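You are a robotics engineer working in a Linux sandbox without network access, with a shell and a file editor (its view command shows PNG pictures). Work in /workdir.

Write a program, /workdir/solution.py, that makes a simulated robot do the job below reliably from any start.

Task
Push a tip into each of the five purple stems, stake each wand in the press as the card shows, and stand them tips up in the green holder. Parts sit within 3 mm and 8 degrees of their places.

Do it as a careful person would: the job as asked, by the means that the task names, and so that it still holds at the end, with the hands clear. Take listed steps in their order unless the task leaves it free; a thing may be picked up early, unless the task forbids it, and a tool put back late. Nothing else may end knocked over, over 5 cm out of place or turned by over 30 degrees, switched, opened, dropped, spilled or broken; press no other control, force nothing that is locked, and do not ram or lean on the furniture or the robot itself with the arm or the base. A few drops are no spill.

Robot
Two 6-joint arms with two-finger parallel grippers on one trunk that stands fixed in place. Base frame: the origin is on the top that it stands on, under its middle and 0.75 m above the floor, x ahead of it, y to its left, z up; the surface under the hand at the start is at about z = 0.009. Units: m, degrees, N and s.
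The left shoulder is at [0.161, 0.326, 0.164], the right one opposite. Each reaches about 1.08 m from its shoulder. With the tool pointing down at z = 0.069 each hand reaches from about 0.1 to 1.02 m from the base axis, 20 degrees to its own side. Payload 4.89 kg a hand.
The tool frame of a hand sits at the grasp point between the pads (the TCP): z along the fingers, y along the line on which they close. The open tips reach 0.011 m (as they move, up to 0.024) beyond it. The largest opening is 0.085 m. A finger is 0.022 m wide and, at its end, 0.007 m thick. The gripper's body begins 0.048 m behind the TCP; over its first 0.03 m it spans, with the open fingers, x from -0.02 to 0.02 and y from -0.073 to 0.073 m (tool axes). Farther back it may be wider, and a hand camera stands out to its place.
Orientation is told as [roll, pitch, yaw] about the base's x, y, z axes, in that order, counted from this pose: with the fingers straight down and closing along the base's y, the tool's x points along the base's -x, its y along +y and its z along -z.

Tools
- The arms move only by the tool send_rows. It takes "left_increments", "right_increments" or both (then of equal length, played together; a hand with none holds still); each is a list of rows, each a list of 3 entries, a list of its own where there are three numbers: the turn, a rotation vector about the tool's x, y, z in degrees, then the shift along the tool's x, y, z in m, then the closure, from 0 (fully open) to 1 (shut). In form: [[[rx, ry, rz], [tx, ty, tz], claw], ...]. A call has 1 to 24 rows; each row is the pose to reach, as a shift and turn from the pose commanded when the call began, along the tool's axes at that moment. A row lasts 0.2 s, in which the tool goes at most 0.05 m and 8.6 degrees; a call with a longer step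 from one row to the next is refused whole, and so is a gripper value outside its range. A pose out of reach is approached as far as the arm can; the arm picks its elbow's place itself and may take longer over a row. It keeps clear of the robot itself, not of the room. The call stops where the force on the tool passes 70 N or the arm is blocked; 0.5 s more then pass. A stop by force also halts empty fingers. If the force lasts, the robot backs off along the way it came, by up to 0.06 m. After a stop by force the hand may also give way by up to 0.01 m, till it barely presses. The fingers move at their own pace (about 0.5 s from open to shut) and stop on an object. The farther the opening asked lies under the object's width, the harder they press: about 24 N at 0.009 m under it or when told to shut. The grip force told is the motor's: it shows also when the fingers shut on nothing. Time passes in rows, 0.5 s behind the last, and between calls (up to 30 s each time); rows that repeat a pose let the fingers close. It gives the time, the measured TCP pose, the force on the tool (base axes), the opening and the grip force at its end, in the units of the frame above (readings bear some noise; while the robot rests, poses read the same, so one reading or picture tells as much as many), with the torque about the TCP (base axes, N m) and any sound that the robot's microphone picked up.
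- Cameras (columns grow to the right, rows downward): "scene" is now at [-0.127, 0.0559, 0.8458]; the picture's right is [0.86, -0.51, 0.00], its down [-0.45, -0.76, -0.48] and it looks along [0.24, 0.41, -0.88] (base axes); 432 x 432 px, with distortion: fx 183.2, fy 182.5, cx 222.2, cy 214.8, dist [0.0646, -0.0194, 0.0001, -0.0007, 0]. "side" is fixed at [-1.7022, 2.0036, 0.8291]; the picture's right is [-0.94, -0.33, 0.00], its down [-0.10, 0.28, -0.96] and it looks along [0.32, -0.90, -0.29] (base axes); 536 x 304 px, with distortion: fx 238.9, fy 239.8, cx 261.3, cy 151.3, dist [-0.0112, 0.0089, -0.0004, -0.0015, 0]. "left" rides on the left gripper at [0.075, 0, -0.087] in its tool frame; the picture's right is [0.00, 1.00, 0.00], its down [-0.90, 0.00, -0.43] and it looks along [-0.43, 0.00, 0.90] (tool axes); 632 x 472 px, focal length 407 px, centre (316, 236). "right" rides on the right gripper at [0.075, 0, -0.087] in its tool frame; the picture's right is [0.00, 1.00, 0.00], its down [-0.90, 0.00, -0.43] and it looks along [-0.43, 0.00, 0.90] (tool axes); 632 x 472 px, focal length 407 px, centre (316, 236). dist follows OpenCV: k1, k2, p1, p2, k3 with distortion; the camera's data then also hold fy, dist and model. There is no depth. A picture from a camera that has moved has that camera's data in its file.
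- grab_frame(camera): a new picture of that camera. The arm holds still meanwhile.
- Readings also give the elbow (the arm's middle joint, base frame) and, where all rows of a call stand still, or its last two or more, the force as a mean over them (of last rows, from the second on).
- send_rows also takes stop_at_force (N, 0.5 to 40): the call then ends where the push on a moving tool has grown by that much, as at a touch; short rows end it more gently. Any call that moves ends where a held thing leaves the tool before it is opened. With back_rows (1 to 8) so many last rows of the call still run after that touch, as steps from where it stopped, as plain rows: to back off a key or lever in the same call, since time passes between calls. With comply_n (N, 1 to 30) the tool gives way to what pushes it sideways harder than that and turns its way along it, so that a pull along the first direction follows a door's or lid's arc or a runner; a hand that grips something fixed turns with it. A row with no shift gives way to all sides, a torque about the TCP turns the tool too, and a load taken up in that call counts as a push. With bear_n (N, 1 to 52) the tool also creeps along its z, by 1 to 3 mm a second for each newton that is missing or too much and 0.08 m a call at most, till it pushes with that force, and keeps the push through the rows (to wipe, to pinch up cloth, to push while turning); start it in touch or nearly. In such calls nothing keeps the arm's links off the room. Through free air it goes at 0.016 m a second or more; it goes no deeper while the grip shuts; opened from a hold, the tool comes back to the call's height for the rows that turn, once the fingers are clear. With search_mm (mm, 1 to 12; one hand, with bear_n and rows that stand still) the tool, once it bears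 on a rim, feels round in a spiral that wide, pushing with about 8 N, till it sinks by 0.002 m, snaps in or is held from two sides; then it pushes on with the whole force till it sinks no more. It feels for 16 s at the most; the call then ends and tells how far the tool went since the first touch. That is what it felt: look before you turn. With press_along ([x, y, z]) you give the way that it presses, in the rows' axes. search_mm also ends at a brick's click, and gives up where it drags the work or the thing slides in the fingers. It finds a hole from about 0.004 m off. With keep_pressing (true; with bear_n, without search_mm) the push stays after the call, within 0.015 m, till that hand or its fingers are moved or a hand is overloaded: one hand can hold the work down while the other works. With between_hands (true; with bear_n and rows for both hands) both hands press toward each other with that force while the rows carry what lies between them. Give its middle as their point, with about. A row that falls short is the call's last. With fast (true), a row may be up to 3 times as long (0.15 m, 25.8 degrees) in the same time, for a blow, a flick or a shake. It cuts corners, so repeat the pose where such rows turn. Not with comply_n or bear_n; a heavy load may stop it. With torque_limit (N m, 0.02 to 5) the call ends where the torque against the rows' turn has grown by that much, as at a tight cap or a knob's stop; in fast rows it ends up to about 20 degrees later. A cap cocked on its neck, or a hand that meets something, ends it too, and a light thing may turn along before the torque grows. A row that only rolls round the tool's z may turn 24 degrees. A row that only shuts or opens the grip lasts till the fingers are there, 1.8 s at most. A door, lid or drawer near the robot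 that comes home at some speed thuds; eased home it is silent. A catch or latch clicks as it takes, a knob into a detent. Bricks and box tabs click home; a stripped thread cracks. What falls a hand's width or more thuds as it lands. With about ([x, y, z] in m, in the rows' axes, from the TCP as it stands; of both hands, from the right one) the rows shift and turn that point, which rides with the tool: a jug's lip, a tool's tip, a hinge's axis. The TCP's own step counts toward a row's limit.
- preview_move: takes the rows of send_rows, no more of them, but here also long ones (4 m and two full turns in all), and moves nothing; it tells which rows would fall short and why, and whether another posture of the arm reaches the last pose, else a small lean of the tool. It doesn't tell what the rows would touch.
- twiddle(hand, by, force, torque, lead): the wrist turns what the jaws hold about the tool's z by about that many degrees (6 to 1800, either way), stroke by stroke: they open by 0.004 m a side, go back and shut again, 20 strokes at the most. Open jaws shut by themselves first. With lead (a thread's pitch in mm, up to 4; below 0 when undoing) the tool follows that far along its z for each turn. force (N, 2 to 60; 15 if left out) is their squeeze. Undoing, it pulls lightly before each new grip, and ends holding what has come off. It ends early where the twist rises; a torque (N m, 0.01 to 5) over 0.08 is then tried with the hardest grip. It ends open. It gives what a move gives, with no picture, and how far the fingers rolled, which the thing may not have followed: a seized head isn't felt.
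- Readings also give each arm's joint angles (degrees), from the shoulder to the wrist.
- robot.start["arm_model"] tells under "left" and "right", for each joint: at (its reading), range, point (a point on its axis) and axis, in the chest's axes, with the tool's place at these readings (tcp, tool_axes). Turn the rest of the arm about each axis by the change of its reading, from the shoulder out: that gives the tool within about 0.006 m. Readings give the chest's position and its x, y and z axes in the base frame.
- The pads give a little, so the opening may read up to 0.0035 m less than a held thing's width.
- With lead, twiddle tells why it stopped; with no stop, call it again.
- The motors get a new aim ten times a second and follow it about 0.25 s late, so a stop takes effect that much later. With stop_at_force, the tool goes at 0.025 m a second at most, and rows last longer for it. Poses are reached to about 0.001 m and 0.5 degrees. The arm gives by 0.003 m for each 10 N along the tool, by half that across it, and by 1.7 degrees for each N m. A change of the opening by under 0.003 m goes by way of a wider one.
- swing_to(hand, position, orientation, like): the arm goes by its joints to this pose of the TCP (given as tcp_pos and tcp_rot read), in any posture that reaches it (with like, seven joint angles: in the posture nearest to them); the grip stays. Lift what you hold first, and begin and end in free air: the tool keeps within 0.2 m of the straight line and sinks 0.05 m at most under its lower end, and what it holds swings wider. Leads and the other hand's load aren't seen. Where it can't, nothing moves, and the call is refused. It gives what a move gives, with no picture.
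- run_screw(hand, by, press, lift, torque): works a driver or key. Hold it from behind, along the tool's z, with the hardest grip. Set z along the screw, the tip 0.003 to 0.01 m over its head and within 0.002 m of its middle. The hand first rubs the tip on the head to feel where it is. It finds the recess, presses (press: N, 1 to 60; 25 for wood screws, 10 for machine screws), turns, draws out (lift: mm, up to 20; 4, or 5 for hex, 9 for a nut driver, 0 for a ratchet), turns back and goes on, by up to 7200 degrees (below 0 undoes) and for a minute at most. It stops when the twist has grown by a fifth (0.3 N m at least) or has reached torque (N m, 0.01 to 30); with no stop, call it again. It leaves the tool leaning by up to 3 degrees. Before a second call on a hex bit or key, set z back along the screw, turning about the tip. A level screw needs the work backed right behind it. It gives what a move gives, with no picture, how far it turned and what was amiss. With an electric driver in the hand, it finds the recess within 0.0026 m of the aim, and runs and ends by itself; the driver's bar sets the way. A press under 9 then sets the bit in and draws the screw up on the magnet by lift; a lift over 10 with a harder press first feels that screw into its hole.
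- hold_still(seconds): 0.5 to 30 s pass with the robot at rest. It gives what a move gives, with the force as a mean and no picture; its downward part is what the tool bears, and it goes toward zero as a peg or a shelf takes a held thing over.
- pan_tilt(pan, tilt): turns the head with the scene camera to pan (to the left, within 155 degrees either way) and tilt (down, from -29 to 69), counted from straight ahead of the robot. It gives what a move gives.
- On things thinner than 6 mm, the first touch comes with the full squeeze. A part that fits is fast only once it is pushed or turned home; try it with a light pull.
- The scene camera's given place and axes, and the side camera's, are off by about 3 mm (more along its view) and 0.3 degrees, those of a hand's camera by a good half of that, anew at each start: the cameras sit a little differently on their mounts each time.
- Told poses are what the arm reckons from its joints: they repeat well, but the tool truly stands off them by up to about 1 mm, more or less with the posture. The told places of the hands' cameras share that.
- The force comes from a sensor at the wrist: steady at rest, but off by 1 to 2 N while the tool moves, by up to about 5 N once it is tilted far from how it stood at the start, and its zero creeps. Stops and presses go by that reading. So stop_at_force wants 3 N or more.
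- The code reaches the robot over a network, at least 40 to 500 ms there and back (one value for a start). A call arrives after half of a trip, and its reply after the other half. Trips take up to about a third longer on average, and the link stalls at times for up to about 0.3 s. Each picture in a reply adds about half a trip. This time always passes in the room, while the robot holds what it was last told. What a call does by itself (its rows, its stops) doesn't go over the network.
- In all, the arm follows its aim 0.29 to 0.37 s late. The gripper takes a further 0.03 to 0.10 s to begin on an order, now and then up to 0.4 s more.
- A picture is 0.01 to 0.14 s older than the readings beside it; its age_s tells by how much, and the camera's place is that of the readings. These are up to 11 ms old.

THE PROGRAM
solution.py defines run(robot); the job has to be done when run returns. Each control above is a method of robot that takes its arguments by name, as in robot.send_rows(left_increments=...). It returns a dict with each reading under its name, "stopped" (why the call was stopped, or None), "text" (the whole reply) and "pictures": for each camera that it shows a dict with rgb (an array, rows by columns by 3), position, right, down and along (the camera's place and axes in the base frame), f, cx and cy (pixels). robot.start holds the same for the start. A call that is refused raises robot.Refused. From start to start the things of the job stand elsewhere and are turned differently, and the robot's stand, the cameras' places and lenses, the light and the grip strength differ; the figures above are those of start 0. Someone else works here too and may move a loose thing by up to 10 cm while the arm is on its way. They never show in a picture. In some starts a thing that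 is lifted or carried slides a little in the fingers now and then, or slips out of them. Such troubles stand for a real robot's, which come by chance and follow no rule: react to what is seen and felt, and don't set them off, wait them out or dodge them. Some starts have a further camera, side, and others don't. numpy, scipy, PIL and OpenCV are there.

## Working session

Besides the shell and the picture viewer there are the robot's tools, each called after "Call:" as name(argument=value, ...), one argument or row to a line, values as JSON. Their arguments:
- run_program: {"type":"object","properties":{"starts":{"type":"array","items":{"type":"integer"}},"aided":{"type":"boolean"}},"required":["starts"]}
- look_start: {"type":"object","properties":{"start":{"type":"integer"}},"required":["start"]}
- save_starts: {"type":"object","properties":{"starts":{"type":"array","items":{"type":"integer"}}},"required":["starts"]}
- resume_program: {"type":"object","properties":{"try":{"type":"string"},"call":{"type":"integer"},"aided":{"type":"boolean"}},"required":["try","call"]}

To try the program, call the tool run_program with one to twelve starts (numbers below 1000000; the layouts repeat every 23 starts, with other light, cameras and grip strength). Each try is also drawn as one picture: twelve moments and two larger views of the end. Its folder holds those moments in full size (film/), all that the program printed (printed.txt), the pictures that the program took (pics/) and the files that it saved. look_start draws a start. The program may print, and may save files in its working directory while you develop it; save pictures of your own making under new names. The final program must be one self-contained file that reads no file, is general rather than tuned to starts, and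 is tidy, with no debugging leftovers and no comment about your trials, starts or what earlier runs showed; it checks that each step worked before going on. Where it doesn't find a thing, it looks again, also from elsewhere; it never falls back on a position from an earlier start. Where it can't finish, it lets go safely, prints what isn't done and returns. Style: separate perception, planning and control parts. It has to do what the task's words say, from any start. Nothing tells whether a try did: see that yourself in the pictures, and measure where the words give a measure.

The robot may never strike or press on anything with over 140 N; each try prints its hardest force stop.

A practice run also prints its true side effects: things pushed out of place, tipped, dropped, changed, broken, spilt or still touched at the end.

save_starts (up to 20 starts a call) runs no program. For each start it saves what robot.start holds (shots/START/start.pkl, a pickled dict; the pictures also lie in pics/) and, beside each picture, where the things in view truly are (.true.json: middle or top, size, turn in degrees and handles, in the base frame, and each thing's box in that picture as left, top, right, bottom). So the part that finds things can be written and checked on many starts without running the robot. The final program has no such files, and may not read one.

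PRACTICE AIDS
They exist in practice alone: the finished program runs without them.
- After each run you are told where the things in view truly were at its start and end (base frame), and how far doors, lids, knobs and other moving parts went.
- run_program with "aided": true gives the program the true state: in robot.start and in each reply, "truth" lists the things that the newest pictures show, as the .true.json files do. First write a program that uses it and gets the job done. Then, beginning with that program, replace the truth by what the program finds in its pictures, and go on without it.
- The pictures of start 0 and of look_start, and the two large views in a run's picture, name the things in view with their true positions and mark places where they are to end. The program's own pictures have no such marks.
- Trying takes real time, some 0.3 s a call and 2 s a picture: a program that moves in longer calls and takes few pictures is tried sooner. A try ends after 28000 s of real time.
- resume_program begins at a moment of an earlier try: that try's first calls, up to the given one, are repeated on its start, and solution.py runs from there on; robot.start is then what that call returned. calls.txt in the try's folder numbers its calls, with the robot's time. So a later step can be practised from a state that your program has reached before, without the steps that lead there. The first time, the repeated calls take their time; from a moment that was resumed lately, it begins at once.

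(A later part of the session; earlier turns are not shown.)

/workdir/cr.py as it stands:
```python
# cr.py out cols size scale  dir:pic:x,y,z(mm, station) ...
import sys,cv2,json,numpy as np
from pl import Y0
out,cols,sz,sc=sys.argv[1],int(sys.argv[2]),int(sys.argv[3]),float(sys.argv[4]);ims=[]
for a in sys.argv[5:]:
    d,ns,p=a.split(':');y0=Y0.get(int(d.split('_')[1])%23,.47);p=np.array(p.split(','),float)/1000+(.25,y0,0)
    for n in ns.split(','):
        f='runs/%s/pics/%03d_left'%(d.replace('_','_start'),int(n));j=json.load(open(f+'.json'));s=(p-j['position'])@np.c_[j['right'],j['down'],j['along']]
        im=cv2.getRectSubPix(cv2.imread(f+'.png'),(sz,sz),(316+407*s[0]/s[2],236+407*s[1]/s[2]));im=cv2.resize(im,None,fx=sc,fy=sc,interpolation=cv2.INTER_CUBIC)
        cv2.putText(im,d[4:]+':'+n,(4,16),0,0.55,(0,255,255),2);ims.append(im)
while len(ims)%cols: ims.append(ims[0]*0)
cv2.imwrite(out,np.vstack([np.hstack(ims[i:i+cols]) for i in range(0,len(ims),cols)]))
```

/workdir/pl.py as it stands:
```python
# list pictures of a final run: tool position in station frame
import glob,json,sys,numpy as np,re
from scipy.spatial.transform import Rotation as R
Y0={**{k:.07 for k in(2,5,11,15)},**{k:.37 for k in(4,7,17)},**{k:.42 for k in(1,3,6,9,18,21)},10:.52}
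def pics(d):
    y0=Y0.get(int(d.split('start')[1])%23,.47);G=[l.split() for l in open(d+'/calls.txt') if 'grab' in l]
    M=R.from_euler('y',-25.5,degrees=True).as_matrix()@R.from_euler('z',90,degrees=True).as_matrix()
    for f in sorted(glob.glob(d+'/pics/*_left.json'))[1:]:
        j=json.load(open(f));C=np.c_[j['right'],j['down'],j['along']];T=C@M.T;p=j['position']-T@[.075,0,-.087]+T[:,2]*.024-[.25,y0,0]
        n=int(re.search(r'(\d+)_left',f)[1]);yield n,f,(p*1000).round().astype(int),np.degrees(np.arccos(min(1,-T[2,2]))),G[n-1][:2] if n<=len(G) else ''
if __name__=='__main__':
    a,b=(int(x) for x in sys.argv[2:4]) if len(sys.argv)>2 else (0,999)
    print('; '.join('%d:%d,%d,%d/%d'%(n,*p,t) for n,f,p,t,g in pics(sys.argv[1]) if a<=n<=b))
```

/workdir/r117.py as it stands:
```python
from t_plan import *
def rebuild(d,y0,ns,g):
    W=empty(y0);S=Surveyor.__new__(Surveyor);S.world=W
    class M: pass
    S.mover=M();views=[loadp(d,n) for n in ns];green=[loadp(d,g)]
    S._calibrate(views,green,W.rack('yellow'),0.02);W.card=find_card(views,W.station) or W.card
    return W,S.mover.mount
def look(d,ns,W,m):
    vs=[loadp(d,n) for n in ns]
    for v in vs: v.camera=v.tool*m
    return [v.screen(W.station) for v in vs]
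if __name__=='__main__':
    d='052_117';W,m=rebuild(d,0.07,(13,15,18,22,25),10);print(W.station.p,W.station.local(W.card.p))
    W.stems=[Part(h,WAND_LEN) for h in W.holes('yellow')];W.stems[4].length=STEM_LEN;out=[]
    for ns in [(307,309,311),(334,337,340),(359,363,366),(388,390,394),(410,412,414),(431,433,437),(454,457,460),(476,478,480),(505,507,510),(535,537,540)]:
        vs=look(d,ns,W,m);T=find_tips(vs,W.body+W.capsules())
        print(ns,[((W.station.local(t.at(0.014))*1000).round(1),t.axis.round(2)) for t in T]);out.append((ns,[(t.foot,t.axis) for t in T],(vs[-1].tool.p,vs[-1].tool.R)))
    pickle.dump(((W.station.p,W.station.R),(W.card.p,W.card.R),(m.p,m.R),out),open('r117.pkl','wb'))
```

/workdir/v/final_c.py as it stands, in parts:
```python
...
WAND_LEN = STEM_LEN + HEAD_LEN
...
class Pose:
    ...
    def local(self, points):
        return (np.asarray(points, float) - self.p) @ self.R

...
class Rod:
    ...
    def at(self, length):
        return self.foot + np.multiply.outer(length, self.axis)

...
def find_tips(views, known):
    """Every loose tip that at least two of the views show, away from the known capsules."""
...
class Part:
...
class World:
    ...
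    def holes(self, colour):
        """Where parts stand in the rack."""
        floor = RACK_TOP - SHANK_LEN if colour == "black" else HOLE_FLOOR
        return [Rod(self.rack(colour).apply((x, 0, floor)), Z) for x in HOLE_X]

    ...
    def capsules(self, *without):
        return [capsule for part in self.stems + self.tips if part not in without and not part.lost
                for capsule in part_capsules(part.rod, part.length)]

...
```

View /workdir/m.png

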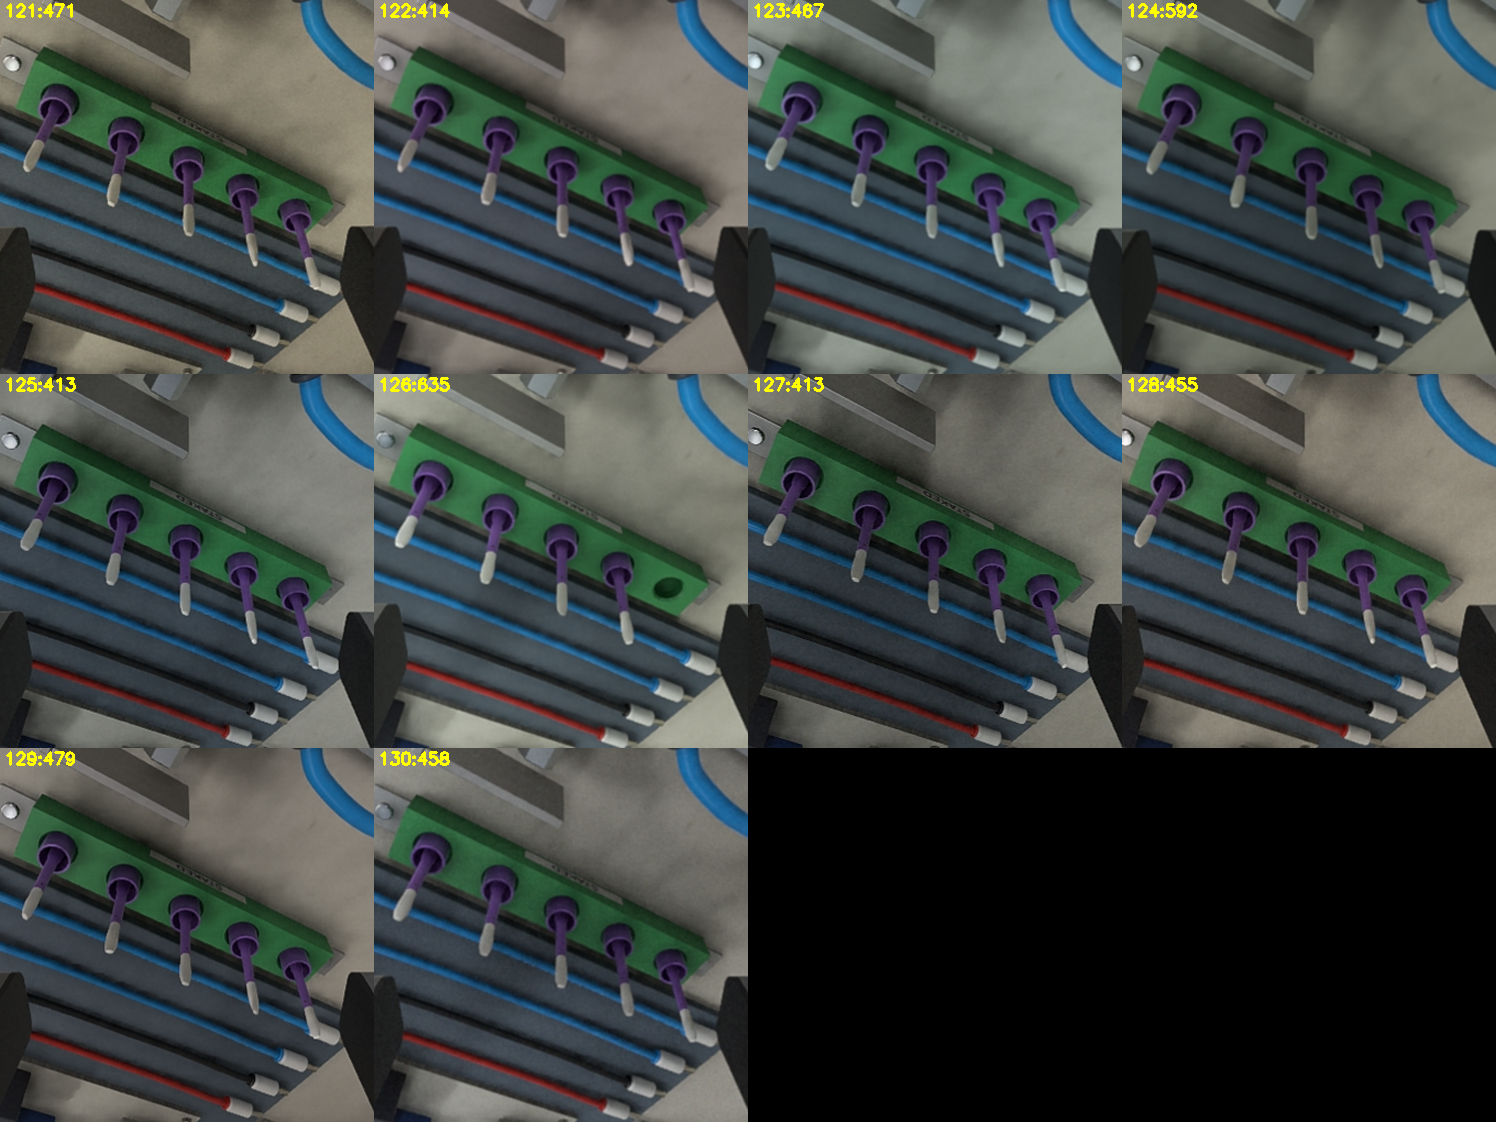

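```bash
cd /workdir && python3 cr.py m.png 4 220 1.6 055_126:269,271:60,330,10 055_126:339:-90,110,5 055_126:347,349,373,379,389,601,607,623,626:-50,130,10; python3 - <<'E'
from r117 import *
d='055_126';W,m=rebuild(d,0.07,(13,15,18,22,25),10);print(W.station.p,W.station.local(W.card.p))
W.stems=[Part(h,WAND_LEN) for h in W.holes('yellow')]
for ns in [(269,271,274),(278,280,283),(339,342,345),(347,349,351),(373,376,379),(382,384,386),(389,391,393),(601,603,605),(623,626,629)]:
    vs=look(d,ns,W,m);T=find_tips(vs,W.body+W.capsules())
    print(ns,[((W.station.local(t.at(0.014))*1000).round(1),t.axis.round(2)) for t in T])
E
```

```text
[ 0.2502  0.0709 -0.0005] [0.254  0.2236 0.    ]
(269, 271, 274) [(array([101.4, 355.2,  28.5]), array([-0.01,  0.01, -1.  ]))]
(278, 280, 283) [(array([ 58.4, 383.7,   3.4]), array([0.71, 0.71, 0.  ]))]
(339, 342, 345) [(array([-47.3, 132.5,  13.4]), array([ 0.62, -0.79,  0.  ]))]
(347, 349, 351) [(array([-46.8, 132.3,  13.4]), array([ 0.62, -0.79,  0.  ]))]
(373, 376, 379) []
(382, 384, 386) []
(389, 391, 393) [(array([-47.7, 133.2,  13.4]), array([ 0.62, -0.78,  0.  ]))]
(601, 603, 605) [(array([-47.6, 133.2,  13.4]), array([-0.62,  0.79,  0.  ]))]
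(623, 626, 629) [(array([-48.1, 133.9,  13.4]), array([-0.6,  0.8,  0. ]))]
```

View /workdir/m.png

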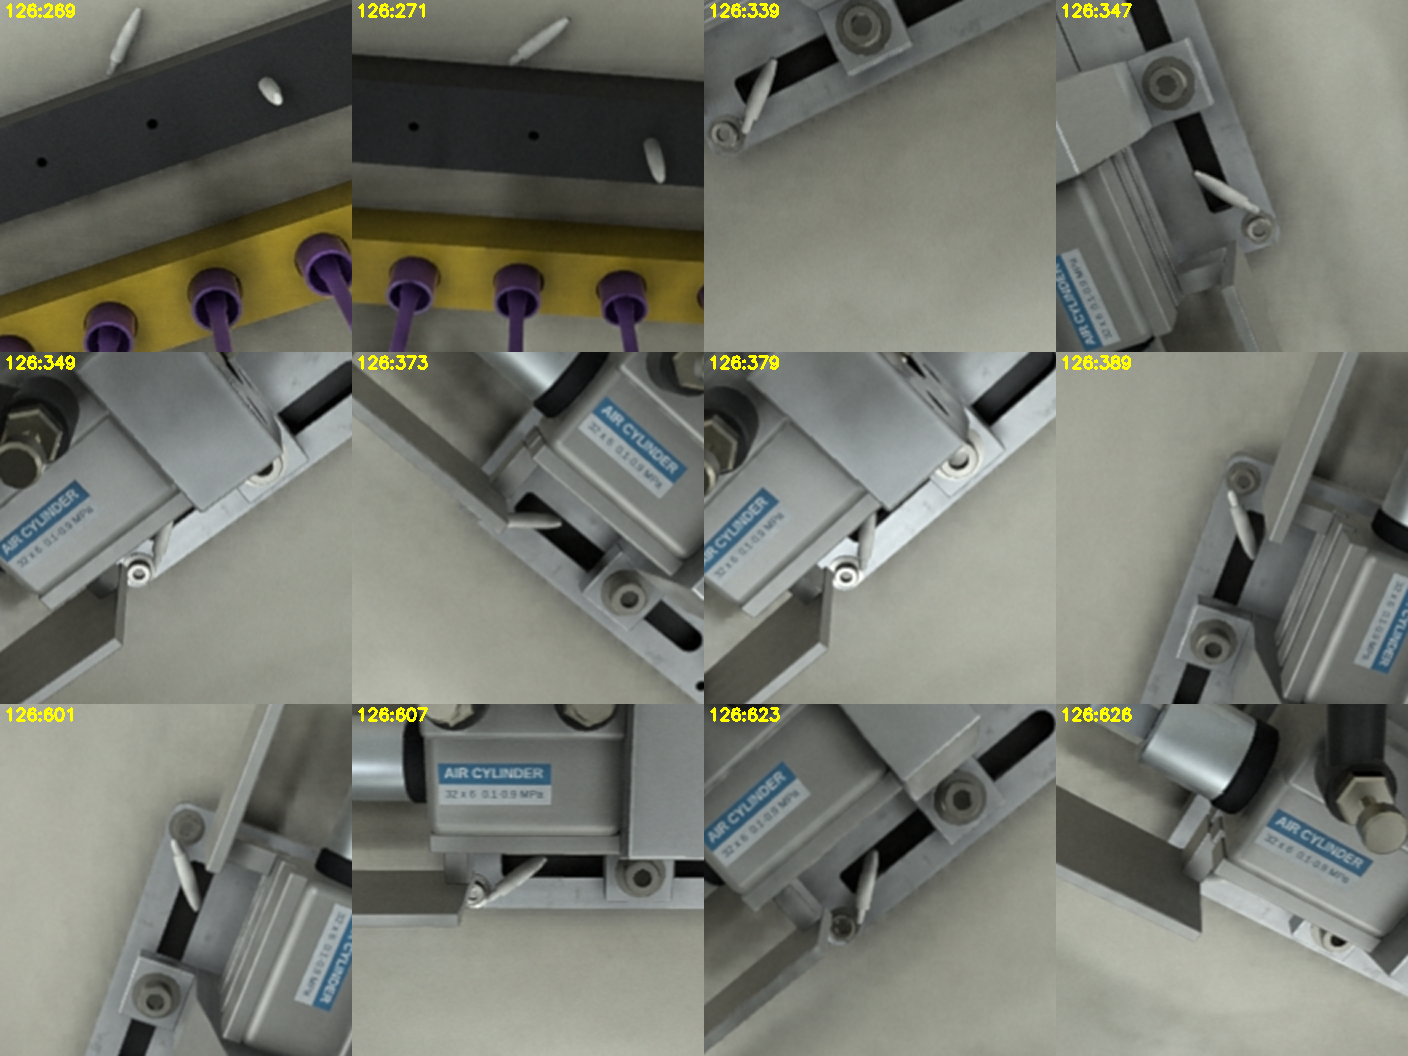

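```bash
cd /workdir && cmp solution.py runs/055_start121/solution.py && cmp solution.py v/final_c.py && echo same; grep -n "#" solution.py | grep -v "# ====" ; grep -n -E "open\(|pickle|imwrite|imread|np\.load|np\.save|truth|log\(" solution.py
```

```text
same
21:# Dimensions
27:# A stem is a cap with a hollow shaft; a tip is a head on a shank.
35:# The station in its own frame: origin on the bench under the anvil, x toward the stop.
47:CARD_LINE = (0.008, 0.164, 0.0245)  # the left end of its red line, from the middle of its foot
49:# Boxes are (x0, x1, y0, y1, z0, z1); tubes are (radius, points).
94:# The gripper.
101:# Geometry
232:# Perception
848:# Planning
851:HOVER = 0.045  # how far above a part the hand stops to look at it
1422:    short: int = 0  # how often the wand was too short for the stop
1439:    THINKING_TIME = 25  # seconds for finding a spot to lay a part on
1614:# Control
1617:TIME_LIMIT = 4500  # seconds after which no new step is begun
1838:    # Each look is a point of the station, and the camera's bearing, tilt and distance from it.
2175:# The job
2179:    PATIENCE = 16  # attempts for each stem, and again for each wand; two will do where nothing goes wrong
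2362:    except Exception as trouble:  # whatever it is, the part in the hand has to be set down
```

```bash
cd /workdir && cmp solution.py v/final_c.py && python -m py_compile solution.py && echo ok
```

```text
ok
```

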